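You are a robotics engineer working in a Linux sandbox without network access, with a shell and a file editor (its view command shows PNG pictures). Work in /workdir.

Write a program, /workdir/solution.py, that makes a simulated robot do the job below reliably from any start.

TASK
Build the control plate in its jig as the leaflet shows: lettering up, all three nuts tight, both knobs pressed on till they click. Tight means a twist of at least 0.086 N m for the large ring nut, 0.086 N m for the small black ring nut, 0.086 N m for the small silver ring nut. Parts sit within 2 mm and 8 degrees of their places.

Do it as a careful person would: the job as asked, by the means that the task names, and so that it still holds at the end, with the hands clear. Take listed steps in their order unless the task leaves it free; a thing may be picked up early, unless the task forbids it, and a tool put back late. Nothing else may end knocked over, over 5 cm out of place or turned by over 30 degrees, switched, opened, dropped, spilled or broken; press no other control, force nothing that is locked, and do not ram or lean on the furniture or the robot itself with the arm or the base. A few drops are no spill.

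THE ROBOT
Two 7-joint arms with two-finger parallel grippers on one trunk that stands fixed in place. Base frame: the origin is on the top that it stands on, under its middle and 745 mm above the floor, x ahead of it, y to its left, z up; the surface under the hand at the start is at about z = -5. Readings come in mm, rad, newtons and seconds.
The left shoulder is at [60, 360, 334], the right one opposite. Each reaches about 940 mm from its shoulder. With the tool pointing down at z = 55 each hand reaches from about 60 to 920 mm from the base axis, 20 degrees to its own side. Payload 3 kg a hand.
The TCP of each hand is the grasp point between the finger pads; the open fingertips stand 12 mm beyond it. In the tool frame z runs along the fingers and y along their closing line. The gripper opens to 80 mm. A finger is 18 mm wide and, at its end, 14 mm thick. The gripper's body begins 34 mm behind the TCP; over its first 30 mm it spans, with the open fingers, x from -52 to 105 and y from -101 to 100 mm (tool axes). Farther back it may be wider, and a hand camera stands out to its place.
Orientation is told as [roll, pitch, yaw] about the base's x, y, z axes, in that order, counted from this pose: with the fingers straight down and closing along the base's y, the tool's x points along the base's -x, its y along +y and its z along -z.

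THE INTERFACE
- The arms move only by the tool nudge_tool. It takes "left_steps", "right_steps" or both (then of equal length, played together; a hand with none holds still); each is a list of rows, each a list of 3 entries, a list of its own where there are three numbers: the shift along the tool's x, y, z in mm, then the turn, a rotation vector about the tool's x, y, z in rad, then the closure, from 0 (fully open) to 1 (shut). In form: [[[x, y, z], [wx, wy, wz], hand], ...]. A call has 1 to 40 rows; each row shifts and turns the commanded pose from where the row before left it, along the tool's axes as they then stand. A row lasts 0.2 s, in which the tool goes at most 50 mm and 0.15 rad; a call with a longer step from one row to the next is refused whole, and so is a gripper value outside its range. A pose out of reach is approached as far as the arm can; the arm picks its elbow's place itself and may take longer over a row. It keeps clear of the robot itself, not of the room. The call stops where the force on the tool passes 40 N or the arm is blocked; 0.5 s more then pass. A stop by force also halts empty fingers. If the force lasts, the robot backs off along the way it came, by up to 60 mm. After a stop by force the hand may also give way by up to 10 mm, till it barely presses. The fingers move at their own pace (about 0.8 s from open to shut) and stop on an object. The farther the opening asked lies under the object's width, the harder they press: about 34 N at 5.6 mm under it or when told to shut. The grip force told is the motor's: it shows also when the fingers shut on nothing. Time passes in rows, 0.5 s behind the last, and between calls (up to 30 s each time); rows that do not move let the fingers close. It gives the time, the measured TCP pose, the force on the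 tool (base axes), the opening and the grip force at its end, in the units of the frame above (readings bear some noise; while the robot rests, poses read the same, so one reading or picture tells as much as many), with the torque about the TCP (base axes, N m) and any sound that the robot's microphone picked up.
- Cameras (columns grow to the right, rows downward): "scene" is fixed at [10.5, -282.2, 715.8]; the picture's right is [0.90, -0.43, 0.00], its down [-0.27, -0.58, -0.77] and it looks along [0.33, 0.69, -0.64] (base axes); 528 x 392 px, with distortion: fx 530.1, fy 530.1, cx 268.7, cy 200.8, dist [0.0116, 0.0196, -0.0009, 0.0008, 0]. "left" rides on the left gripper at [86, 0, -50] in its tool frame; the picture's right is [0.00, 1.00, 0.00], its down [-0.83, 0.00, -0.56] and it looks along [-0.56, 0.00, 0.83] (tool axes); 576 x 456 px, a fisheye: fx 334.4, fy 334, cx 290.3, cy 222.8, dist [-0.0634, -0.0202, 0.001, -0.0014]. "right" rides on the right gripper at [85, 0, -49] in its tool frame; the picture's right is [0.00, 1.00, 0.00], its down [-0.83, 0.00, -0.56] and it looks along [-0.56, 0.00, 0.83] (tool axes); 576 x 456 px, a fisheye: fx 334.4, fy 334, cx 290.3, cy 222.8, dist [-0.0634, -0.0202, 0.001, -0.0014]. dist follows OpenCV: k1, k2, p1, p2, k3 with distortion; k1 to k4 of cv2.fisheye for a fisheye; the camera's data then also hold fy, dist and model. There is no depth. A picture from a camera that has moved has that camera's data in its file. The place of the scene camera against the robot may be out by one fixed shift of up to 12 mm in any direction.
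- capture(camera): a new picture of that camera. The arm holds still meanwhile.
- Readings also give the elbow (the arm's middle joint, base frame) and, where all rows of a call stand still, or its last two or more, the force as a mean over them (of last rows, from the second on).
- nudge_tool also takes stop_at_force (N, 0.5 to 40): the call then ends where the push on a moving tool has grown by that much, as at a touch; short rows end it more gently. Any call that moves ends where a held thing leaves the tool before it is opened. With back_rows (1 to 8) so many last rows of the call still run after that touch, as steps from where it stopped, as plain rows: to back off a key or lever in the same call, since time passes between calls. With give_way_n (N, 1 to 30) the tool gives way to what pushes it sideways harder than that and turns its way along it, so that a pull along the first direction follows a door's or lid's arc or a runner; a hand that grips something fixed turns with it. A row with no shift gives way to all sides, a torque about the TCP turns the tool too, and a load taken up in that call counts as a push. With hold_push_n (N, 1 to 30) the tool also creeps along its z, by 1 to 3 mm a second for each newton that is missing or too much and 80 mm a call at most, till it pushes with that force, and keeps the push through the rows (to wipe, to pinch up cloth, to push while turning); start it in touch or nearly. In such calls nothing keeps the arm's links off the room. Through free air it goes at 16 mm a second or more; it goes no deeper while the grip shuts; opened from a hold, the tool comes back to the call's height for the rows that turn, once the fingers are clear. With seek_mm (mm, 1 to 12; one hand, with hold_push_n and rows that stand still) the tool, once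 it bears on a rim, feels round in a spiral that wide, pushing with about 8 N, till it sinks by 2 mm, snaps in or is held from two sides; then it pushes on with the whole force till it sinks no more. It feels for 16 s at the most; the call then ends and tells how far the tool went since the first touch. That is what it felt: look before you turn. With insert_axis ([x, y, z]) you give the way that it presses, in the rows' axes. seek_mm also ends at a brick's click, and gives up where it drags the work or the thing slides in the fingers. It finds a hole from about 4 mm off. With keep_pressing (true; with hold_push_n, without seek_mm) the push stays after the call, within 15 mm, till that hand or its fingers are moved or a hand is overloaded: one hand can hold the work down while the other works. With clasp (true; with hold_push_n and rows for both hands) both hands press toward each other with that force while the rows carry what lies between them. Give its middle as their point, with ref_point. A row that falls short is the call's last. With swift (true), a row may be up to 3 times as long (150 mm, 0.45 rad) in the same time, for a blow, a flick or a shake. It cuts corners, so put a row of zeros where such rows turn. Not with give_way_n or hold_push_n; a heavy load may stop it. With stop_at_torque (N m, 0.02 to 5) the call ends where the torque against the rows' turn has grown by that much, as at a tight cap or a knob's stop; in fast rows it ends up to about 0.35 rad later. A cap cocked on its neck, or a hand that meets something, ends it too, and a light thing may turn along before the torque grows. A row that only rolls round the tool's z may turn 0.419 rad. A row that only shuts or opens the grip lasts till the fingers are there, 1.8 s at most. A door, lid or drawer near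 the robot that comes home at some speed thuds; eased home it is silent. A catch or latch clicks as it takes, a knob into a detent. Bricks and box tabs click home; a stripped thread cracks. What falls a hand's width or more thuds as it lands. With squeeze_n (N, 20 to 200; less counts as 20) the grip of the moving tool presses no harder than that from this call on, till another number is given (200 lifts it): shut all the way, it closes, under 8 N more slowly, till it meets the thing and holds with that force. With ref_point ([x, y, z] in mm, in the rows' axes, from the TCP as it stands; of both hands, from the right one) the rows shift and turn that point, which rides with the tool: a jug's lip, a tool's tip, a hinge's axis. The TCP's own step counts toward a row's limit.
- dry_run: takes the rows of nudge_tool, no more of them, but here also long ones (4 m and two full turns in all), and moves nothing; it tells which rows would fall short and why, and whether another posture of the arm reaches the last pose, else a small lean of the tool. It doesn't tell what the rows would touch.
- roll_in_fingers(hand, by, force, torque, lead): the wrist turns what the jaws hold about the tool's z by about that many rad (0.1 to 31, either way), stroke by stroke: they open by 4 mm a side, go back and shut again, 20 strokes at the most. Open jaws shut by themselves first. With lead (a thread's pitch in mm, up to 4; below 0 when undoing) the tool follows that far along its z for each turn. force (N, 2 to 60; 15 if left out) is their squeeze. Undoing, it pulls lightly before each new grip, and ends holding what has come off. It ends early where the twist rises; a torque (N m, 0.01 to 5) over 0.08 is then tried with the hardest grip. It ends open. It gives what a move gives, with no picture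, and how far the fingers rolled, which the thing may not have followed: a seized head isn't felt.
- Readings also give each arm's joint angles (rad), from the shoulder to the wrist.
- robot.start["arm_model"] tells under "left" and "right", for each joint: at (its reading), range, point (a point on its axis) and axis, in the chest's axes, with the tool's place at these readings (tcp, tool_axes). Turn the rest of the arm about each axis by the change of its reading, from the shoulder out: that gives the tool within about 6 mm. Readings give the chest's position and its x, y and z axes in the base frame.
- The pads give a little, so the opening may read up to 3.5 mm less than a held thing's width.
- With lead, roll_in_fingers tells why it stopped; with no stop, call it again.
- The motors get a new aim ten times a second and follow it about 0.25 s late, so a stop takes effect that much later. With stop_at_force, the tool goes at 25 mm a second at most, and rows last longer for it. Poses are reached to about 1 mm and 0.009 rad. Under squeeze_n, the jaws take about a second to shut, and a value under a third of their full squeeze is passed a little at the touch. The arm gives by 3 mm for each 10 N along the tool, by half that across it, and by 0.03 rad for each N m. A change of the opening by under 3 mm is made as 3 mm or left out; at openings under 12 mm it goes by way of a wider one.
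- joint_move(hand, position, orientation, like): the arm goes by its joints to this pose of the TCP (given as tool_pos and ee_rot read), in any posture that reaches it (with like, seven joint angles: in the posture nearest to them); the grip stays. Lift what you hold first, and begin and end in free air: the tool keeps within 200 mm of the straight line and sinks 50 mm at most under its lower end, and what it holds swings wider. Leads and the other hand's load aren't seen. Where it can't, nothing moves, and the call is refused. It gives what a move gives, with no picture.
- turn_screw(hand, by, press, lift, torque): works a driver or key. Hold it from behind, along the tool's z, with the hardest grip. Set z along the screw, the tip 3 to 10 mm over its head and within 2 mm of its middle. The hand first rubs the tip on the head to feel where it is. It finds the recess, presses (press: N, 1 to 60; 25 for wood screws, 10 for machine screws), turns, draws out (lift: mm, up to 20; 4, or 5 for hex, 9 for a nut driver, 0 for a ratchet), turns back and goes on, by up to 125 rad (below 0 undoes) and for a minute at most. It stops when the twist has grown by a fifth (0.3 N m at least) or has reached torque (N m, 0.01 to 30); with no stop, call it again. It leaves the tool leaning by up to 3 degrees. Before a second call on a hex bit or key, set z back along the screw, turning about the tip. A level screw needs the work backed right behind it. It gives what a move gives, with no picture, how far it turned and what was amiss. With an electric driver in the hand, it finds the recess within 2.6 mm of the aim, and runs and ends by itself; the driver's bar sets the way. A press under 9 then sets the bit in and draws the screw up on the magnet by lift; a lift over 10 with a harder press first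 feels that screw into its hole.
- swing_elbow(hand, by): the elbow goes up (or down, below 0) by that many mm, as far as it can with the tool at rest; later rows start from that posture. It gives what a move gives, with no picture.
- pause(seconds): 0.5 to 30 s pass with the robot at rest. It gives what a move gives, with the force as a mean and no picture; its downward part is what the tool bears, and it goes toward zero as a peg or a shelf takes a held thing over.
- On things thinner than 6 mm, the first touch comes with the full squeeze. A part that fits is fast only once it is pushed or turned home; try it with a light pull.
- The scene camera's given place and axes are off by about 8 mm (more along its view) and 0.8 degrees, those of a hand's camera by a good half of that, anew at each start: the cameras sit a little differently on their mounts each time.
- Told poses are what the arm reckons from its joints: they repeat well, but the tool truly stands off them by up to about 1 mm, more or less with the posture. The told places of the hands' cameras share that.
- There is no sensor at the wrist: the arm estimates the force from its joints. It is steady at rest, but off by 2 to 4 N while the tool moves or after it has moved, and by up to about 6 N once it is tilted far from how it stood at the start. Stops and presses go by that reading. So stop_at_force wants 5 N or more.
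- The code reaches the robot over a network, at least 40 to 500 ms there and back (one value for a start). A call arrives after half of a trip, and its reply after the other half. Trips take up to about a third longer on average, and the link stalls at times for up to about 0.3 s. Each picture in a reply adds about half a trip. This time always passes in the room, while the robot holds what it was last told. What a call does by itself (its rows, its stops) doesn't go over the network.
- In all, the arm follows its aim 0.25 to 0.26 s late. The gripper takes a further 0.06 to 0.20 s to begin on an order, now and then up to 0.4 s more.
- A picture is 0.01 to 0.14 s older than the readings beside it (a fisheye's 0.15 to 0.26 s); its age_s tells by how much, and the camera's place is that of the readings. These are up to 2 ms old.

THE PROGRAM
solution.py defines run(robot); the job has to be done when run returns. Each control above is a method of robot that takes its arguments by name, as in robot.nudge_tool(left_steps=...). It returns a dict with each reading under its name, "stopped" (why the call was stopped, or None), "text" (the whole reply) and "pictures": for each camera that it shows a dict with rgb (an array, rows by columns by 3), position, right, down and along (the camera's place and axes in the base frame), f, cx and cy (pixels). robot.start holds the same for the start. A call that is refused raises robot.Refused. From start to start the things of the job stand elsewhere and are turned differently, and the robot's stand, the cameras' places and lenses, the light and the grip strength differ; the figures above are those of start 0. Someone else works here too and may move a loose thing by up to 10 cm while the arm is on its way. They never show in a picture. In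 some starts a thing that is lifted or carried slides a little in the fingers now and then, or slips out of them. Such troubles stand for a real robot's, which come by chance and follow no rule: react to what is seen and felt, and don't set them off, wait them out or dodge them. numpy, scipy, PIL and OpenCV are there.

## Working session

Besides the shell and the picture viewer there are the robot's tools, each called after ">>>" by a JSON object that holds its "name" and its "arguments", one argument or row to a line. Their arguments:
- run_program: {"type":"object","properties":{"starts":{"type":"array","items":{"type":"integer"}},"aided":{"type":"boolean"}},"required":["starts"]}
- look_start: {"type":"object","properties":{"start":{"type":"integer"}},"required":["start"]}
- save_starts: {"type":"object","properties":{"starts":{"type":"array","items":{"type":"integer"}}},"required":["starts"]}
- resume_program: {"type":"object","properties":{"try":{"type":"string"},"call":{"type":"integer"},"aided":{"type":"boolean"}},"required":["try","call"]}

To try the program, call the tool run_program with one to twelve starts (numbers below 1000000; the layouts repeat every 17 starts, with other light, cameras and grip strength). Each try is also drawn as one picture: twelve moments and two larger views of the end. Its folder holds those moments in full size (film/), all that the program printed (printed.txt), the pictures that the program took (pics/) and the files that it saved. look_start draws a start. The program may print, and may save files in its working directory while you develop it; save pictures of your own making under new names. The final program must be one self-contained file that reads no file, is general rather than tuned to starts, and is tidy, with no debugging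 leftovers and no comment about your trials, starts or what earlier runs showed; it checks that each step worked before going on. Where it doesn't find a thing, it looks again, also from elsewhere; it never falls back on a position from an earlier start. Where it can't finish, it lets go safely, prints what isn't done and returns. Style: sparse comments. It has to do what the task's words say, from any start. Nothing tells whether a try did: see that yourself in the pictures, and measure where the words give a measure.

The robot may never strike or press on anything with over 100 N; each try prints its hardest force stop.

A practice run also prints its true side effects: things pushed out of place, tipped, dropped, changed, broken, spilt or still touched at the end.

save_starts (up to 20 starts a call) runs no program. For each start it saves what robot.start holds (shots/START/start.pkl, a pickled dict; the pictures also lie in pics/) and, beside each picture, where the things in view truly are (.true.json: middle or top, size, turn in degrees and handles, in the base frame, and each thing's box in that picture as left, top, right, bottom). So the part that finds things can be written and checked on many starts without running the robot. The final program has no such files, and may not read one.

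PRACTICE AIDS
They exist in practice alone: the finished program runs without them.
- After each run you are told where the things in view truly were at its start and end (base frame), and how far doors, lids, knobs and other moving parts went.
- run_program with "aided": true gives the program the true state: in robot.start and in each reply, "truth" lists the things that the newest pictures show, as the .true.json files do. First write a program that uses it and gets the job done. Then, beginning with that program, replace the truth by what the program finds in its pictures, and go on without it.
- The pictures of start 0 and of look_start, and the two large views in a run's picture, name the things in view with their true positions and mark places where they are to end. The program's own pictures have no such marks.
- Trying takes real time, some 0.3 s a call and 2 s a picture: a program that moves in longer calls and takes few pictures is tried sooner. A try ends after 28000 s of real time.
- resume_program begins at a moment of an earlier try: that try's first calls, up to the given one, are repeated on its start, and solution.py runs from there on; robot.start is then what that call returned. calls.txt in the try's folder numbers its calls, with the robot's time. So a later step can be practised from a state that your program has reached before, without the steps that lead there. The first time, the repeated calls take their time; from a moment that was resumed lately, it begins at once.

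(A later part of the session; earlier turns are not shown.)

```bash
cd /workdir && cat src/p3.py src/p4.py
```

```text
# ---------------------------------------------------------------- shapes

# For each colour, a direction in RGB in which it stands out from its surroundings.
CONTRAST = {"blue": (-.7, -.3, 1), "green": (-1, 1.1, -.2), "brass": (.4, .4, -1.3), "brown": (.8, -1.3, .2),
            "black": (-.4, -.4, -.4), "hole": (-.4, -.4, -.4), "silver": (-.4, 0, .8), "cream": (-.8, 1, 0),
            "graphite": (-.6, 0, .6), "paper": (.6, .4, -.2), "mirror": (0, 0, 0), "bore": (0, 0, 0), None: (0, 0, 0)}


def agrees(step, contrast):
    return (step * contrast).sum(-1) >= -0.1 * norm(step, axis=-1) * norm(contrast, axis=-1)


def tint(rgb, colour):
    """How far white-balanced colours lean toward one colour; None if that one has no telling hue."""
    r, g, b = np.moveaxis(rgb / (rgb.mean(-1, keepdims=True) + 20), -1, 0)
    return {"blue": b - np.maximum(r, g) - 0.08, "green": g - np.maximum(r, b) - 0.08,
            "brass": np.minimum(r, g) - b - 0.27}.get(colour)


class Solid:
    """A convex outline drawn up along z, tapering if asked."""

    def __init__(self, outline, z0, z1, colour, ends=None, taper=1.0):
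        outline = np.array(outline, float)
        n = len(outline)
        low, high = np.c_[outline, np.full(n, z0)], np.c_[outline * taper, np.full(n, z1)]
        self.corners = np.vstack([low, high])
        self.normals = np.vstack([unit(np.cross(np.roll(low, -1, 0) - low, high - low)), [0, 0, -1], [0, 0, 1]])
        self.offsets = np.r_[(self.normals[:n] * low).sum(1), -z0, z1]
        self.colours = [list(CONTRAST).index(c) for c in [colour] * n + [ends or colour] * 2]
        self.edges = [(high[i], high[(i + 1) % n]) for i in range(n)]
        if z1 - z0 > 0.1:
            self.edges += [(low[i], low[(i + 1) % n]) for i in range(n)] + list(zip(low, high))


def box(x0, x1, y0, y1, *rest, **more):
    return Solid([(x0, y0), (x1, y0), (x1, y1), (x0, y1)], *rest, **more)


def rod(radius, *rest, x=0.0, **more):
    a = np.arange(24) * PI / 12
    return Solid(np.c_[x + radius * np.cos(a), radius * np.sin(a)], *rest, **more)


class Shape:
    def __init__(self, solids, spacing=1.0):
        self.solids = solids
        self.corners = np.vstack([s.corners for s in solids])
        self.low, self.high = self.corners.min(0), self.corners.max(0)
        self.middle = np.array([0, 0, (self.low[2] + self.high[2]) / 2])
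        self.radius = norm(self.corners - self.middle, axis=1).max()
        samples = [(a + (b - a) * (k + .5) / n, unit(b - a), i) for i, s in enumerate(solids) for a, b in s.edges
                   for n in [max(1, round(norm(b - a) / spacing))] for k in range(n)]
        self.points, self.tangents, self.owner = map(np.array, zip(*samples))
        self.hull = self.points[np.unique((self.points / 7).round(), axis=0, return_index=True)[1]]

    def cast(self, eye, rays):
        """Depth, solid and colour that each ray meets first."""
        depth, solid = np.full(len(rays), np.inf), np.full(len(rays), -1)
        colour = solid.copy()
        for i, s in enumerate(self.solids):
            slope = rays @ s.normals.T
            t = (s.offsets - s.normals @ eye) / np.where(slope == 0, 1e-12, slope)
            entries = np.where(slope < 0, t, -np.inf)
            enter = entries.max(1)
            hit = (enter < np.where(slope < 0, np.inf, t).min(1)) & (enter < depth) & (enter > 0)
            depth[hit], solid[hit], colour[hit] = enter[hit], i, np.take(s.colours, entries[hit].argmax(1))
        return depth, solid, colour

    def outline(self, eye, stride=1):
        """Visible points where two colours meet, with tangents, sideways directions and the contrast across."""
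        points, tangents, owner = self.points[::stride], self.tangents[::stride], self.owner[::stride]
        to = points - eye
        across = unit(np.cross(to, tangents))
        (d0, s0, c0), (d1, s1, c1) = (self.cast(eye, unit(to + e * across)) for e in (-0.02, 0.02))
        keep = (c0 != c1) & ((s0 == owner) | (s1 == owner)) & (np.minimum(d0, d1) > norm(to, axis=1) - 2)
        contrast = np.array(list(CONTRAST.values()))
        return points[keep], tangents[keep], across[keep], (contrast[c1] - contrast[c0])[keep]


# ---------------------------------------------------------------- seeing

class View:
    """A fisheye picture from the hand camera; mount is the camera's true pose on the tool."""

    def __init__(self, picture, tool, mount, opening):
        self.rgb = np.asarray(picture["rgb"], np.float32)
        self.focal = np.array([picture["f"], picture["fy"]])
        self.centre = np.array([picture["cx"], picture["cy"]])
        self.bend = np.r_[np.array(picture["dist"])[3::-1], 1]
        self.tool, self.mount, self.opening = tool, mount, opening

    @property
    def camera(self):
        return self.tool @ self.mount

    def pixels(self, v):
        r = np.hypot(v[..., 0], v[..., 1]) + 1e-9
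        angle = np.minimum(np.arctan2(r, v[..., 2]), 1.3)
        return v[..., :2] * (angle * np.polyval(self.bend, angle ** 2) / r)[..., None] * self.focal + self.centre

    def project(self, points):
        return self.pixels(self.camera.inv(points))

    def sample(self, uv, image=None):
        uv = uv.astype(np.float32)
        return cv2.remap(self.rgb if image is None else image, uv[..., 0], uv[..., 1], cv2.INTER_LINEAR,
                         borderMode=cv2.BORDER_REPLICATE)

    def inside(self, uv, border=4):
        size = np.array(self.rgb.shape[1::-1])
        return ((uv > border) & (uv < size - border)).all(-1) & (norm((uv - self.centre) / self.focal, axis=-1) < 0.92)

    def slopes(self, blur):
        """Colour gradients along columns and rows, relative to the brightness."""
        smooth = cv2.GaussianBlur(self.rgb, (0, 0), blur)
        scale = np.float32(np.hypot(blur, 1)) / (1.5 + 0.1 * smooth.mean(2, keepdims=True))
        return [np.gradient(smooth, axis=axis) * scale for axis in (1, 0)]

    def salience(self, colour, radius):
        """How much each pixel hints at a thing of that colour and radius in pixels."""
        heat = tint(self.rgb, colour)
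        if heat is None:
            around = cv2.medianBlur(self.rgb.clip(0, 255).astype(np.uint8), 2 * int(min(2 * radius, 100)) + 1)
            change = (self.rgb - around) / (around.mean(2, keepdims=True) + 30)
            heat = change @ CONTRAST[colour] if colour == "black" else norm(change, axis=2)
        return heat.clip(0).astype(np.float32)

    def match(self, seen, outline, reach):
        """Looks across each outline point for the edge. seen maps the outline into the camera's frame."""
        points, tangents, across, contrast = outline
        uv = self.pixels(seen(points))
        along = unit(self.pixels(seen(points + 0.1 * tangents)) - uv)
        normal = along[:, ::-1] * [1, -1]
        normal *= np.sign(((self.pixels(seen(points + 0.1 * across)) - uv) * normal).sum(1))[:, None]
        steps = np.arange(-reach - 2, reach + 2.01, 0.5)
        line = uv[:, None] + steps[:, None] * normal[:, None]
        profile = sum(self.sample(line + k * along[:, None]) for k in (-1.5, -.5, .5, 1.5)) / 4
        slope = ndimage.gaussian_filter1d(profile, 1.6, axis=1, order=1, mode="nearest") * 2
        strength = norm(slope, axis=2)
        rating = strength * np.where(agrees(slope, contrast[:, None]), 1, 0.3) * np.exp(-(steps / reach) ** 2)
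        peaks = (strength >= np.roll(strength, 1, 1)) & (strength > np.roll(strength, -1, 1)) & (abs(steps) <= reach)
        k, rows = np.clip((rating * peaks).argmax(1), 1, len(steps) - 2), np.arange(len(uv))
        a, b, c = (strength[rows, k + i] for i in (-1, 0, 1))
        offset = steps[k] + 0.25 * np.clip((c - a) / np.maximum(2 * b - a - c, 1e-6), -1, 1)
        clarity = np.clip(b / (1.5 + 0.1 * profile[rows, k].mean(1)), 0, 1) * peaks[rows, k] * self.inside(uv)
        return uv + offset[:, None] * normal, normal, clarity, offset


def solve(links, x, priors, reaches=(6, 4, 2.5, 2)):
    """Fits parameters so that outlines fall on edges. links(x) lists (view, outline function, pose in the camera).

    Returns them with the share of each outline that lies on clear edges.
    """
    for reach in reaches:
        found = []
        for view, outline, seen in links(x):
            edge = outline(view, seen)
            found.append((edge[0], *view.match(seen, edge, reach)) if len(edge[0]) else None)

        def misses(x):
            return [((view.pixels(seen(f[0])) - f[1]) * f[2]).sum(1) if f else np.zeros(0)
                    for (view, _, seen), f in zip(links(x), found)]

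        def residuals(x):
            return np.concatenate(misses(x) + [priors(x)])

        clarity = np.concatenate([f[3] if f else [] for f in found])
        for width in (reach, reach / 2, reach / 4):
            r = residuals(x)
            weight = np.r_[clarity / np.sqrt(1 + (r[:len(clarity)] / width) ** 2), np.ones(len(r) - len(clarity))]
            J = np.array([residuals(x + d) - r for d in 1e-5 * np.eye(len(x))]).T * 1e5
            x = x - np.linalg.lstsq(J * weight[:, None], r * weight, rcond=None)[0]
    return x, [float(np.mean(f[3] * np.exp(-(m / 1.2) ** 2))) if f else 0.0 for m, f in zip(misses(x), found)]


# ---------------------------------------------------------------- the parts

PITCH, JIG_TOP, POCKET_FLOOR, BOARD_DROP, POST = 52.0, 19.0, 10.0, 14.0, 7.0
LEAFLET_LEAN = rot([-0.47, 0, 0])


def rounded(x, y, radius, steps):
    return [((x - radius) * np.sign(np.cos(a + PI / 4)) + radius * np.cos(a + b),
             (y - radius) * np.sign(np.sin(a + PI / 4)) + radius * np.sin(a + b))
            for a in np.arange(4) * PI / 2 for b in np.linspace(0, PI / 2, steps)]


def jig_shape():
    pocket = (JIG_TOP, JIG_TOP + 0.01, "hole")
    return Shape([Solid(rounded(89.73, 34.7, 5, 4), JIG_TOP - 0.01, JIG_TOP, "silver"),
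                  box(-PITCH - 8.92, -PITCH + 8.92, -6.94, 6.94, *pocket),
                  *[box(x - 9.32, x + 9.32, -8.92, 8.92, *pocket) for x in (0, PITCH)],
                  *[box(x - 4.83, x + 4.83, -13, 0, *pocket) for x in (0, PITCH)]], 2.0)


def pot_shape(colour):
    return Shape([box(-6.9, 6.9, -7.1, 8, 0, 13, colour), box(-5.9, 5.9, -8.5, -7.1, .5, 12, "brown"),
                  box(-9, 9, -4.95, 4.95, 12.5, 13.8, "silver"), rod(8.5, 13, 20.85, colour),
                  rod(8.6, 20.85, 21.95, "silver"), rod(8.6, 21.95, 23.3, "brown"),
                  box(-7.9, 7.9, -12.9, 0, 21.95, 23.3, "brown"), rod(8.7, 23.3, 24.6, colour),
                  box(-8.8, 8.8, -2.5, 2.5, 19.4, 24.3, "silver"), rod(3.92, 24.6, 33.1, "brass"),
                  rod(2.98, 33.1, 43.25, "brass"), rod(2.98, 43.25, 44.15, "brass", taper=0.7)])


def switch_shape():
    return Shape([box(-8.35, 8.35, -6.5, 6.5, 0, 5, "brown"), box(-7, 7, -6.2, 6.2, 5, 15, "brown"),
                  *[box(x - .6, x + .6, -5.1, 5.1, 5, 23.4, "mirror") for x in (-7.55, 7.55)],
                  box(-8, 8, -6.5, 6.5, 23.3, 24.7, "silver"), rod(5.65, 24.7, 33.2, "silver"),
                  rod(1.5, 33.2, 39.8, "mirror"), rod(2.45, 39.8, 48.2, "cream", taper=1.66),
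                  rod(4.07, 48.2, 51.1, "cream", taper=0.85), rod(3.46, 51.1, 52.8, "cream", taper=0.4)])


def plate_shape():
    return Shape([Solid(rounded(78, 17.88, 9.2, 2), 0, 2, "brass"),
                  *[rod(r, 2, 2.01, "hole", x=x) for r, x in ((6.2, -PITCH), (4.33, 0), (4.33, PITCH))]], 2.0)


def nut_shape(radius, colour):
    sides, ends = ("mirror", "silver") if colour == "silver" else ("black", "graphite")
    return Shape([rod(radius, 0, 5.9, sides, ends=ends), rod(radius - 2.9, 5.9, 5.91, "bore")])


def knob_shape(colour):
    return Shape([rod(9.75, 0, 14.5, colour), rod(9.5, 14.5, 17.2, colour, taper=0.64),
                  rod(6.1, 17.2, 18, colour, taper=0.33)])


def finger_shape(opening):
    spans = [(9.5, 0, 15, -6.5, 12.3), (11.5, 7, 31, -35, -6)]
    return Shape([box(-x, x, *sorted([s * (opening / 2 + a), s * (opening / 2 + b)]), z0, z1, "black")
                  for s in (-1, 1) for x, a, b, z0, z1 in spans] + [box(-22, 22, -110, 110, -60, -33, "black")], 500)


def pad_outline(opening):
    """The edges of the dark finger pads, as the hand camera sees them."""
    edges = [((7.2, 1, 10.96), (7.2, 8.5, 10.96), (0, 0, 1)), ((8.8, 9.27, 9), (8.8, 9.35, -4.5), (0, 1, 0)),
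             ((6, 8, -5.7), (-7, 8, -5.7), (0, 1, 0)), ((-8.05, 1.5, -5.7), (-8.05, 7, -5.7), (-1, 0, 0))]
    rows = [(np.add(point, [0, opening / 2, 0]) * side, unit(np.subtract(b, a)) * side, out * side, [0.4] * 3)
            for side in np.array([[1, 1, 1], [1, -1, 1]]) for a, b, out in edges for point in np.linspace(a, b, 8)]
    return [np.array(column, float) for column in zip(*rows)]


JIG, JIG_BLOCK = jig_shape(), Shape([box(-90, 90, -35, 35, 0, JIG_TOP, "silver")], 500)
LEAFLET = Shape([box(-210, 210, 0, 0.01, 0, 120, "paper")], 6.0)


class Eye:
    """The left hand's camera."""

    def __init__(self, robot, arm):
        self.robot, self.arm, self.gain = robot, arm, np.ones(3, np.float32)
        self.mount = self.told_mount = arm.pose.inv @ self.told_camera(robot.capture(camera="left")["pictures"]["left"])

    @staticmethod
    def told_camera(picture):
        return Pose(picture["position"], rot(rotvec(np.array([picture[k] for k in ("right", "down", "along")]).T)))

    def look(self):
        picture = self.robot.capture(camera="left")["pictures"]["left"]
        view = View(picture, self.told_camera(picture) @ self.told_mount.inv, self.mount, self.arm.opening)
        view.rgb *= self.gain
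        return view

    def balance(self, view, jig):
        """Takes the jig's top for white."""
        white = np.median(view.sample(view.project(jig(grid([-78, -26, 26, 78], [-25, 25], [JIG_TOP])))[None])[0], 0)
        view.rgb *= white.mean() / white
        self.gain *= white.mean() / white

    def find_pads(self, views):
        """The camera's shift on its mount, roughly, from where the pads show."""
        span = np.arange(-10, 10.1, 0.5)
        shifts = grid(span, span, span[::3]) @ np.array([[.53, 0, .85], [0, 1, 0], [-.85, 0, .53]])
        score = 0
        for view in views:
            points, tangents, out, _ = pad_outline(view.opening)
            to, light = points - self.told_mount.p, np.log(view.rgb.mean(2) + 8)
            across = unit(np.cross(to, tangents))
            across *= np.sign((across * out).sum(1))[:, None]
            a, b = (view.sample(view.pixels((to + e * across - shifts[:, None]) @ self.told_mount.R), light)
                    for e in (0.6, -0.6))
            score = score + np.tanh(2 * (a - b)).mean(1)
        self.mount = self.told_mount.moved(shifts[score.argmax()])
        for view in views:
            view.mount = self.mount

    def calibrate(self, views, jigs):
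        """Fits the mount to the pads and to the jig, which is level."""
        def links(x):
            mount = self.mount.moved(x[:3], x[3:6])
            return ([(view, lambda v, _: pad_outline(v.opening), mount.inv) for view in views] +
                    [(view, visible(JIG), (view.tool.moved(0, [y[4], y[5], 0]) @ mount).inv @ jig.moved(y[:3], [0, 0, y[3]]))
                     for view, jig, y in zip(views, jigs, x[6:].reshape(-1, 6))])
        spread = np.r_[[5] * 3, [0.02] * 3, [10, 10, 10, 0.1, 0.002, 0.002] * len(jigs)]
        x, scores = solve(links, np.zeros(len(spread)), lambda x: 0.4 * x / spread, (5, 3, 2, 2))
        self.mount = self.mount.moved(x[:3], x[3:6])
        for view in views:
            view.mount = self.mount
        return scores


def visible(shape, others=()):
    """An outline function that leaves out what the fingers and the other (shape, pose) pairs hide."""
    def outline(view, seen):
        edge = shape.outline(seen.inv.p)
        to = seen(edge[0])
        keep = view.inside(view.pixels(to))
        for other, pose in [(finger_shape(view.opening), view.tool), *others]:
            back = pose.inv @ view.camera
            for side in (-0.8, 0.8):
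                rays = unit(to + side * edge[2] @ seen.R.T) @ back.R.T
                keep &= other.cast(back.p, rays)[0] > norm(to, axis=1) + 0.5
        return [column[keep] for column in edge]
    return outline


def fit(view, shape, pose, spread, others=(), reaches=(6, 4, 2.5, 2), axes=np.eye(3), also=()):
    """Refines a pose. spread tells how far it may shift along the axes and turn about its middle.

    Each further view in also may be off by a small shift of its own.
    """
    def placed(x):
        turned = pose.moved(axes @ x[:3], axes @ x[3:6])
        return turned.moved((pose.R - turned.R) @ shape.middle)

    def links(x):
        return [(v, visible(shape, others), v.camera.inv @ placed(x).moved(shift))
                for v, shift in zip((view, *also), (0, *x[6:].reshape(-1, 3)))]

    spread = np.maximum([*spread, *[0.15] * 3 * len(also)], 1e-6)
    x, scores = solve(links, np.zeros(len(spread)), lambda x: x / spread, reaches)
    return placed(x), np.mean(scores)


def scan(view, shape, poses, shifts, blur):
    """Slides each pose to where its outline lies best on edges. Returns (score, pose) pairs, the best first."""
    slopes, found = view.slopes(blur), []
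    for pose in poses:
        edge = shape.outline(pose.inv(view.camera.p), 1 + len(shape.points) // 600)
        points, tangents, across, contrast = (column[::1 + len(column) // 120] for column in edge)
        places = pose(points) + shifts[:, None]
        uv = view.project(places)
        along = unit(view.project(places + 0.1 * tangents @ pose.R.T) - uv).astype(np.float32)
        du, dv = (view.sample(uv, slope) for slope in slopes)
        step = dv * along[..., :1] - du * along[..., 1:]
        sharp = norm(step, axis=2) - norm(du * along[..., :1] + dv * along[..., 1:], axis=2)
        scores = (np.tanh(sharp.clip(0)) * agrees(step, contrast) * view.inside(uv)).mean(1)
        found.append((scores.max(), pose.moved(shifts[scores.argmax()])))
    return sorted(found, key=first, reverse=True)


def shows_colour(view, shape, pose, colour):
    """Whether the faces that should have a colour do."""
    eye = pose.inv(view.camera.p)
    points = grid(*np.linspace(shape.low, shape.high, 9).T)
    points = points[shape.cast(eye, unit(points - eye))[2] == list(CONTRAST).index(colour)]
    if len(points) < 10:
        return True
    rgb = np.median(view.sample(view.project(pose(points))[None])[0], 0)
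    if colour in ("blue", "green"):
        return tint(rgb, colour) > 0
    light = rgb[1] / np.percentile(view.rgb, 65)
    return light < 0.6 if colour == "black" else light > 0.45
```

```bash
cd /workdir && cat src/p5.py src/p6.py
```

```text
# ---------------------------------------------------------------- the kit

# A place to grip a part: its middle, the width there, the hand's yaws, how low the fingers may reach, and a cost.
Hold = namedtuple("Hold", "point width yaws floor cost")
ACROSS_X, ACROSS_Y, ANY_WAY = (PI / 2, -PI / 2), (0, PI), tuple(np.arange(24) * PI / 12)


class Part:
    """seat and home are in the jig's frame. From the height entry the part goes straight down to its seat, or to
    within slack of it where it is then screwed or pressed; proud is how far it still stands above the seat."""

    def __init__(self, name, colour, shape, seat, entry, holds, home=None):
        self.name, self.colour, self.shape, self.entry, self.holds = name, colour, shape, entry, holds
        self.seat, self.home = Pose(seat), home and Pose(home)
        self.kind = name.split()[-1]
        self.round = self.kind in ("nut", "knob")
        self.period = {"pot": 2 * PI, "plate": 2 * PI, "switch": PI}.get(self.kind, 0.1)
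        self.slack = {"nut": 7.0, "knob": 4.0}.get(self.kind, 2.2)
        self.stature = np.minimum(shape.middle, 12)
        self.pose = self.last_seen = self.proud = None
        self.barred = []

    def freedom(self, spread):
        return np.multiply(spread, [1] * 5 + [not self.round])

    def rest(self, R):
        """The part turned so, centred on the origin and touching the plane there."""
        return Pose([*-(R @ self.shape.middle)[:2], -(self.shape.corners @ R[2]).min()], R)

    def rests(self):
        """The ways that the part can stand or lie."""
        standing = [rz(yaw) for yaw in np.arange(0, self.period, PI / (36 if self.kind == "plate" else 12))]
        lying = [rz(yaw) @ ry(PI / 2) @ rz(roll) for yaw in ANY_WAY for roll in np.arange(0, self.period, PI / 2)]
        return [self.rest(R) for R in standing + lying * (self.kind != "plate")]

    def attitudes(self):
        """All the ways that the part may lean."""
        if self.kind == "plate":
            return [rz(yaw) @ rot([a, b, 0]) for yaw, a, b in grid(np.r_[:2 * PI:0.14], [-.4, 0, .4], [-.3, 0, .3])]
        return [rz(yaw) @ ry(tilt) @ rz(roll) for tilt in np.r_[0.17:PI / (2 if self.kind == "nut" else 1):0.35]
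                for yaw in np.r_[:2 * PI:0.35 / np.sin(tilt)] for roll in np.r_[:self.period:PI / 4]]

    def turned(self, pose, yaw, roll):
        """A resting pose turned on the spot about the upright and about the part's own axis."""
        return self.rest(rz(yaw) @ pose.R @ rz(roll)).moved(pose.p - self.rest(pose.R).p)


def kit():
    """The parts in the leaflet's order."""
    def pot(colour, x):
        holds = [Hold((0, 0, 22), 17.6, ACROSS_X, 11, 0), Hold((0, 0, 31), 7.8, ANY_WAY, 25.4, 1.5),
                 Hold((0, -3, 21), 23.5, ACROSS_Y, 11, 3), Hold((0, 0, 40), 6, ANY_WAY, 33.4, 6)]
        return Part(colour + " pot", colour, pot_shape(colour), (x, 0, POCKET_FLOOR), JIG_TOP, holds)

    def nut(name, colour, radius, x, home):
        return Part(name, colour, nut_shape(radius, colour), (x, 0, 36.7), 63 if x < 0 else 55,
                    [Hold((0, 0, 5), 2 * radius, ANY_WAY, 1, 0)], (home, -45, POST))

    def knob(colour, x, home):
        return Part(colour + " knob", colour, knob_shape(colour), (x, 0, 44.3), 55,
                    [Hold((0, 0, 9), 19.5, ANY_WAY, -3, 0)], (home, 40, POST))

    return [Part("toggle switch", "cream", switch_shape(), (-PITCH, 0, POCKET_FLOOR), JIG_TOP,
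                 [Hold((0, 0, 22), 13, ACROSS_Y, 11, 0), Hold((0, 0, 22), 16.5, ACROSS_X, 11, 0.5),
                  Hold((0, 0, 31), 11.3, ANY_WAY, 25.5, 1.5)], (-245, -50, 0)),
            pot("blue", 0), pot("green", PITCH),
            Part("plate", "brass", plate_shape(), (0, 0, 34.7), 63,
                 [Hold((x, 0, z), 35.8, ACROSS_Y, -6, (x / 40) ** 2 + 2 * (z - 1))
                  for x in (0, -10, 10, -44, 44, -54, 54, -63, 63) for z in (1, 3.6)], (-199, 50.5, POST)),
            nut("large nut", "silver", 9.17, -PITCH, 140), nut("black nut", "black", 7.17, 0, 192),
            nut("silver nut", "silver", 7.17, PITCH, 244), knob("black", 0, 170), knob("cream", PITCH, 226)]


# ---------------------------------------------------------------- planning

# tool is the hand's pose in the part's frame, and clear its pose when drawn back from the part.
Grip = namedtuple("Grip", "cost tool clear width")
Transfer = namedtuple("Transfer", "cost grip goal height final")
PAD_POINTS = np.array([(x, 0, z) for z in (6, 7, 8, 8.7) for x in (0, -2.5, 2.5, -5, 5)])
GAP, LIFT, STROKE_STEP, INVERTED = 13.0, 14.0, PI / 12, -0.4


class Planner:
    """Finds the next transfer of a part: to its seat, or to a place where it can be gripped anew."""

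    def __init__(self, room, jig, part):
        self.room, self.jig, self.part, self.known = room, jig, part, {}

    def effort(self, pose):
        key = tuple(np.r_[pose.p, 100 * pose.R.ravel()].round())
            barred = any(norm(pose.p - bad.p) < 12 and norm(pose.R - bad.R) < 0.2 for bad in self.part.barred)
            self.known[key] = np.inf if barred else self.room.effort(pose)

    def grips(self, pose):
        """The ways to grip the part as it rests, the best first."""
        up, shape, found = pose.R[2], self.part.shape, []
        leans = np.radians(np.r_[-50:51:10, 55:71:2.5] if up[2] > 0.97 else np.r_[-180:180:5])
        for hold in self.part.holds[:1 if up[2] < INVERTED else None]:
            tips = grid([-9, 9], np.outer([-0.5, 0.5], hold.width + np.array([0, GAP, GAP + 28])).ravel(), [12])
            body = hand_points(hold.width)[60:]
            rolled = abs(up[2]) < 0.8 and hold.yaws is ANY_WAY
            for yaw, lean in product(np.arctan2(up[1], up[0]) + np.array([0, PI]) if rolled else hold.yaws, leans):
                R = downward(yaw, lean)
                if abs(up @ R[:, 1]) > 0.6 or up @ R[:, 2] > -0.3:
                    continue
                at = hold.point + (tips - PAD_POINTS[:, None]) @ R.T
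                fits = (at[..., 2].min(1) > hold.floor - 0.01) | (up[2] < INVERTED)
                fits &= self.room.distance(pose(at), 1.0).min(1) > 0.2
                pad = PAD_POINTS[fits.argmax()]
                tool = Pose(hold.point - R @ pad, R)
                if fits.any() and not ((tool(body) > shape.low) & (tool(body) < shape.high)).all(1).any():
                    back = 20 - min(0, tool.inv(shape.corners)[:, 2].min())
                    cost = hold.cost + 6 * np.arccos(min(1, -up @ R[:, 2])) + 0.3 * (pad[2] - 6)
                    found.append(Grip(cost, tool, tool @ Pose([0, 0, -back]), hold.width))
        return sorted(found, key=first)

    def access(self, pose, grip, height):
        """The effort of taking or leaving the part at a pose; infinite where the hand has no room."""
        at, above, away = pose @ grip.tool, pose.raised(height) @ grip.tool, pose @ grip.clear
        if not (self.room.clear(hand_points(grip.width + GAP), [at, away], 0)
                and self.room.clear(hand_points(grip.width), [at, above], 0) and self.effort(at) < np.inf):
            return np.inf
        return (self.effort(at) + self.effort(above) + self.effort(away)) / 3

    def has_ways(self, pose, grip, height):
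        loaded = np.vstack([hand_points(grip.width), grip.tool.inv(self.part.shape.hull)])
        return (any(self.room.ways_out(pose @ grip.clear, hand_points(grip.width + GAP)))
                and any(self.room.ways_out(pose.raised(height) @ grip.tool, loaded)))

    def stroke(self, tool):
        """How far the hand can turn clockwise from a pose, and the effort of it."""
        efforts = [self.effort(tool @ Pose(R=rz(k * STROKE_STEP))) for k in range(1, 10)]
        steps = next((k for k, effort in enumerate(efforts) if effort == np.inf), len(efforts))
        return steps * STROKE_STEP, (sum(efforts[:steps]) + 30 * (len(efforts) - steps)) / len(efforts)

    def turns(self, tool):
        """The hand's poses while it works on the seated part."""
        stroke = self.stroke(tool)[0] if self.part.kind == "nut" else 0
        return [tool @ Pose(R=rz(a)) for a in np.arange(0, stroke + 0.01, 3 * STROKE_STEP)]

    def transfers(self, pose, goals, height, final):
        for grip in self.grips(pose):
            screwed = final and self.part.kind == "nut"
            taking = np.inf if screwed and grip.tool.R[2, 2] > -0.999 else self.access(pose, grip, LIFT)
            for cost, goal in goals if taking < np.inf else []:
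                cost += grip.cost + taking + self.access(self.jig @ goal, grip, height)
                if cost < np.inf:
                    cost += 0.4 * norm(rotvec(self.jig.R @ goal.R @ pose.R.T))
                    cost += 2 * self.stroke(self.jig @ goal @ grip.tool)[1] if screwed else 0
                    yield Transfer(cost, grip, goal, height, final)

    def best(self, pose, goals, height, final, count, regrips=None):
        """The cheapest transfer; with regrips, one after which the seat is reached with so many more."""
        options = sorted(islice(self.transfers(pose, goals, height, final), count), key=first)
        for t in options[:25]:
            if (self.has_ways(pose, t.grip, LIFT) and self.has_ways(self.jig @ t.goal, t.grip, height)
                    and (regrips is None or self.plan(self.jig @ t.goal, regrips, 6))):
                return t
        return None

    def spots(self, start, rest, on_jig=False):
        """Free places on the board or the jig to set the part down, with their costs."""
        points = grid(np.r_[-240:241:10], np.r_[-70:71:10], [0])
        if on_jig:
            points = np.vstack([grid([-78, -26, 26, 78], [-23, 0, 23], [JIG_TOP]), grid([-PITCH, 0, PITCH], [23], [JIG_TOP])])
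        around = rest(self.part.shape.hull)
        radius = norm(around[:, :2], axis=1).max() + 4
        ring = grid(np.linspace(-radius, radius, 7), np.linspace(-radius, radius, 7), [2, 12])
        points = points[self.room.distance(self.jig(points[:, None] + ring)).min(1) > 1]
        if not len(points):
            return []
        cost = (np.abs(norm((self.jig(points) - SHOULDER)[:, :2], axis=1) - 340) / 100
                + norm(self.jig(points) - start.p, axis=1) / 300 - self.room.distance(self.jig(points + [0, 0, 30])) / 10)
        chosen = []
        for i in np.argsort(cost):
            if on_jig or (len(chosen) < 4 and all(norm(points[i] - points[k]) > 35 for k in chosen)):
                chosen.append(i)
        return [(cost[i], Pose(points[i], rz(yaw)) @ rest) for i in chosen for yaw in ANY_WAY[::2]]

    def plan(self, pose, regrips=2, count=400, to_seat=True):
        part = self.part
        if pose.R[2, 2] < INVERTED:
            lying = [spot for roll in ANY_WAY[::6] for spot in self.spots(pose, part.rest(ry(PI / 2) @ rz(roll)))]
            return self.best(pose, lying, 10, False, 60) or self.best(pose, self.spots(pose, part.rest(pose.R)), 10, False, 60)
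        seats = [(0, part.seat @ Pose(R=rz(yaw))) for yaw in (ANY_WAY if part.round else [0])]
        found = to_seat and self.best(pose, seats, part.entry + 7 - part.seat.p[2], True, count)
        stages = [(Pose(), False, 0), (Pose(), True, 0), (part.rest(pose.R), False, 1), (part.rest(pose.R), False, None)]
        for rest, on_jig, later in stages[:2 * regrips]:
            found = found or self.best(pose, self.spots(pose, rest, on_jig), 10, False, count // 3, later)
        return found


# ---------------------------------------------------------------- the workplace

LEVEL, RESTING, FREE = [5, 5, 5, 0, 0, 0.1], [4, 4, 0.5, 0.002, 0.002, 0.15], [6, 6, 6, 0.3, 0.3, 0.3]
GROUNDS = ["table", "board", "jig", ("plate", "body")]


class Bench:
    """What is known of the workplace."""

    def __init__(self):
        self.room, self.parts, self.jig, self.foot = Room(), kit(), None, None

    def set_jig(self, jig):
        self.jig, self.room.ceiling = jig, jig.p[2] + 56
        boxes = {"table": ([-900, -900, -100], [900, 900, -BOARD_DROP]), "board": ([-280, -100, -30], [280, 100, 0]),
                 "jig": ([-90, -35, 0], [90, 35, JIG_TOP]), "end cleats": ([-99, -16, 0], [99, 16, 10]),
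                 "left cleats": ([-86, -44, 0], [-58, 44, 10]), "right cleats": ([58, -44, 0], [86, 44, 10]),
                 "wall": ([-600, -900, -100], [-320, 900, 1500]), "next board": ([305, -100, -30], [900, 100, 30])}
        for name, (low, high) in boxes.items():
            self.room.add(name, jig, low, high)
        self.room.add("next leaflet", jig @ Pose([370, 150, -BOARD_DROP], LEAFLET_LEAN), [0, 0, 0], [450, 100, 300])
        for part in self.parts:
            if part.kind == "plate":
                for x in (-27, 27):
                    self.room.add("rail %d" % x, jig @ part.home, [x - 4, -22, -POST], [x + 4, 22, 0])
            elif part.round:
                r = part.shape.high[0] - 1.5
                self.room.add(part.name + " post", jig @ part.home, [-r, -r, -POST], [r, r, part.shape.middle[2]])

    def set_leaflet(self, foot):
        self.foot = foot
        self.room.add("leaflet", foot @ Pose(R=LEAFLET_LEAN), [-216, -2, 0], [216, 100, 300])

    def set_part(self, part, pose):
        """Notes where a part rests; None while it is held or lost."""
        if part.pose is not None:
            part.last_seen = part.pose(part.shape.middle)
        part.pose = pose
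        self.room.place(part, pose)

    def planner(self, part, *seated):
        """A planner for a part in a room without it, and with some others taken as seated."""
        room = copy(self.room)
        room.boxes = dict(room.boxes)
        for other in (*seated, part):
            room.place(other, None if other is part else self.jig @ other.seat)
        return Planner(room, self.jig, part)

    def gets_barred(self, part):
        """Whether the parts that are fitted earlier would leave hardly a way to take this one."""
        def ways(planner):
            return len(list(islice((g for g in planner.grips(part.pose) if planner.access(part.pose, g, LIFT) < np.inf), 5)))
        return ways(self.planner(part, *self.parts[:self.parts.index(part)])) < ways(self.planner(part))

    def on_ground(self, points):
        """Points dropped onto whatever broad thing lies under them."""
        z = np.full(np.shape(points)[:-1], -np.inf)
        for name in set(GROUNDS) & set(self.room.boxes):
            centre, axes, half = self.room.boxes[name]
            over = (np.abs((points - centre) @ axes) < half)[..., :2].all(-1)
            z = np.where(over, np.maximum(z, centre[2] + half[2]), z)
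        return np.concatenate([points[..., :2], z[..., None]], -1)

    def others(self, part=None):
        return [(other.shape, other.pose) for other in self.parts if other is not part and other.pose is not None]

    @staticmethod
    def spot_jig(view):
        poses = [Pose([300, 330, 9], rz(yaw - PI / 2)) for yaw in np.radians(np.r_[-24:25:3])]
        found = scan(view, JIG, poses, grid(np.r_[-120:121:4], np.r_[-220:221:4], [0]), 2.5)
        return max((fit(view, JIG, pose, [9, 9, 9, 0, 0, 0.1], (), (8, 5, 3, 2)) for _, pose in found[:3]),
                   key=second)

    def spot_leaflet(self, view):
        poses = [self.jig @ Pose([0, 170, -BOARD_DROP], rz(yaw) @ LEAFLET_LEAN) for yaw in np.radians(np.r_[-20:21])]
        shifts = grid(np.r_[-150:151:5], np.r_[-55:70:3], [0]) @ self.jig.R.T
        return scan(view, LEAFLET, poses, shifts, 2)[0][1] @ Pose(R=LEAFLET_LEAN.T)

    def leads(self, view, part, near, radius, count):
        """Places near a point where something like the part shows, as (strength, place) pairs."""
        xs, ys = np.r_[-310:370:2], np.r_[-260:240:2]
        ground = self.on_ground(self.jig(grid(xs, ys, [0])))
        points = ground + part.stature
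        scale, uv = view.focal[0] / norm(near - view.camera.p), view.project(points)
        blur = scale * (12 if part.kind == "plate" else part.shape.radius ** 0.5)
        heat = view.sample(uv.reshape(len(xs), -1, 2), cv2.GaussianBlur(view.salience(part.colour, scale * part.shape.high[0]), (0, 0), blur))
        free = view.inside(uv) & (self.room.distance(ground + [0, 0, 80], 3.0) > 2)
        free &= (self.foot.inv(points)[:, 1] < -3) | (abs(self.foot.inv(points)[:, 0]) > 215)
        for shape, pose in self.others(part) + [(finger_shape(view.opening), view.tool)]:
            eye = pose.inv(view.camera.p)
            rays = unit(pose.inv(points) - eye)
            close = norm(np.cross(rays, shape.middle - eye), axis=1) < shape.radius
            free[close] &= np.isinf(shape.cast(eye, rays[close])[0])
        heat *= heat == ndimage.maximum_filter(heat, 7)
        heat = heat.ravel() * free / (1 + (norm((points - near)[:, :2], axis=1) / radius) ** 2)
        found = []
        for i in np.argsort(-heat)[:(heat > 0.25 * heat.max()).sum()]:
            if len(found) < count and all(norm((ground[i] - place)[:2]) > 0.6 * part.shape.radius for _, place in found):
                found.append((heat[i] / heat.max(), ground[i]))
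        return found

    def recognise(self, view, part, place):
        """The resting pose near a place that suits a picture best, and its score."""
        scale, reach = view.focal[0] / norm(place - view.camera.p), 6 + part.shape.radius / 3
        step = max(1.0, 1.3 / scale, part.shape.radius / 40)
        span = np.arange(-reach, reach, step)
        shifts = self.on_ground(place + grid(span, span, [0])) - place
        found = scan(view, part.shape, [rest.moved(place) for rest in part.rests()], shifts, 0.7 * step * scale)
        return max((fit(view, part.shape, pose, RESTING, (), (4, 2.5, 2)) for _, pose in found[:6]), key=second)

    def identify(self, view, part, near):
        """Like recognise, but from close by and more exactly."""
        places = [place for _, place in self.leads(view, part, near, 15, 1)] + [self.on_ground(near)]
        fits = [self.refine(view, part, max((self.recognise(view, part, place) for place in places), key=second)[0])]
        if part.home and norm((self.jig(part.home.p) - near)[:2]) < 20:
            fits.append(self.refine(view, part, self.jig @ part.home))
        return fits[-1] if fits[-1][1] > fits[0][1] - 0.05 else fits[0]

    def is_post(self, part, pose):
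        """Whether a fit has taken one of the round parts' posts for the part."""
        off = {other: self.jig.inv(pose(part.shape.middle)) - other.home(other.shape.middle) for other in self.parts if other.round}
        return any(norm(d[:2]) < 9 and (other is not part or abs(d[2]) > 3 or pose.tilt > 0.3) for other, d in off.items())

    def resolve(self, views, part, near):
        """The pose near a point that suits two pictures best, however the part leans, and its score."""
        (view, other), shape, step = views, part.shape, 0.4 * part.shape.radius ** 0.5
        a, b = (unit((self.leads(v, part, near, 15, 1) or [(0, near)])[0][1] + part.stature - v.camera.p) for v in views)
        depth = np.linalg.lstsq(np.c_[a, -b], other.camera.p - view.camera.p, rcond=None)[0][0]
        middle = view.camera.p + a * np.clip(depth, *(norm(near - view.camera.p) + np.array([-45, 20])))
        poses, span = [Pose(middle - R @ shape.middle, R) for R in part.attitudes()], np.r_[-6:7] * step
        found = scan(view, shape, poses, grid(span, span, [0]) @ view.camera.R.T, 1.4 * step)
        poses = [fit(view, shape, pose, FREE, (), (3 * step, 4, 2.5))[0] for _, pose in found[:40]]
        poses = [pose for _, pose in scan(other, shape, poses, np.outer(np.r_[-25:26], a), 2.5)[:10]]
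        for _ in range(3):
            pose, score = max((fit(view, shape, pose, FREE, self.others(part), (9, 6, 4, 2.5, 2), also=[other])
                               for pose in poses), key=second)
            poses = [pose @ Pose(R=rz(roll)) for roll in np.r_[:part.period:PI / 6]]
        return pose, score

    def refine(self, view, part, pose):
        """The best fit near a resting pose, whichever side of the part shows, and its score."""
        span, fits = np.r_[-6:6.1:0.5], []
        for roll in np.arange(0, part.period, PI if part.kind == "plate" else PI / 2):
            poses = [part.turned(pose, yaw, roll) for yaw in ([0] if part.round else np.r_[-6:7:2] / part.shape.radius)]
            start = scan(view, part.shape, poses, grid(span, span, [0]), 1.5)[0][1]
            fits.append(fit(view, part.shape, start, part.freedom(RESTING), self.others(part), (4, 2.5, 2)))
        return max(fits + [fit(view, part.shape, pose, part.freedom(RESTING), self.others(part))], key=second)

    def refit_jig(self, view, *held):
        """The jig as it shows from here, which takes out the arm's error in this posture."""
        jig, score = fit(view, JIG, self.jig, LEVEL, self.others() + list(held), (8, 5, 3, 2))
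        if score < 0.4:
            raise Trouble("the jig is not where it was")
        return jig

    def over_seat(self, view, part):
        """The best fit on the part's way down to its seat, its score, and how far it has yet to go."""
        seat = self.refit_jig(view, (part.shape, self.jig @ part.seat)) @ part.seat
        others, spread = self.others(part) + [(JIG_BLOCK, self.jig)], part.freedom([.1, .1, 3, .01, .01, .02])
        pose, score = max((fit(view, part.shape, seat.raised(rise), spread, others, (5, 3, 2))
                           for rise in np.arange(0, part.slack + 1, 1.3)), key=second)
        return pose, score, pose.p[2] - seat.p[2]
```

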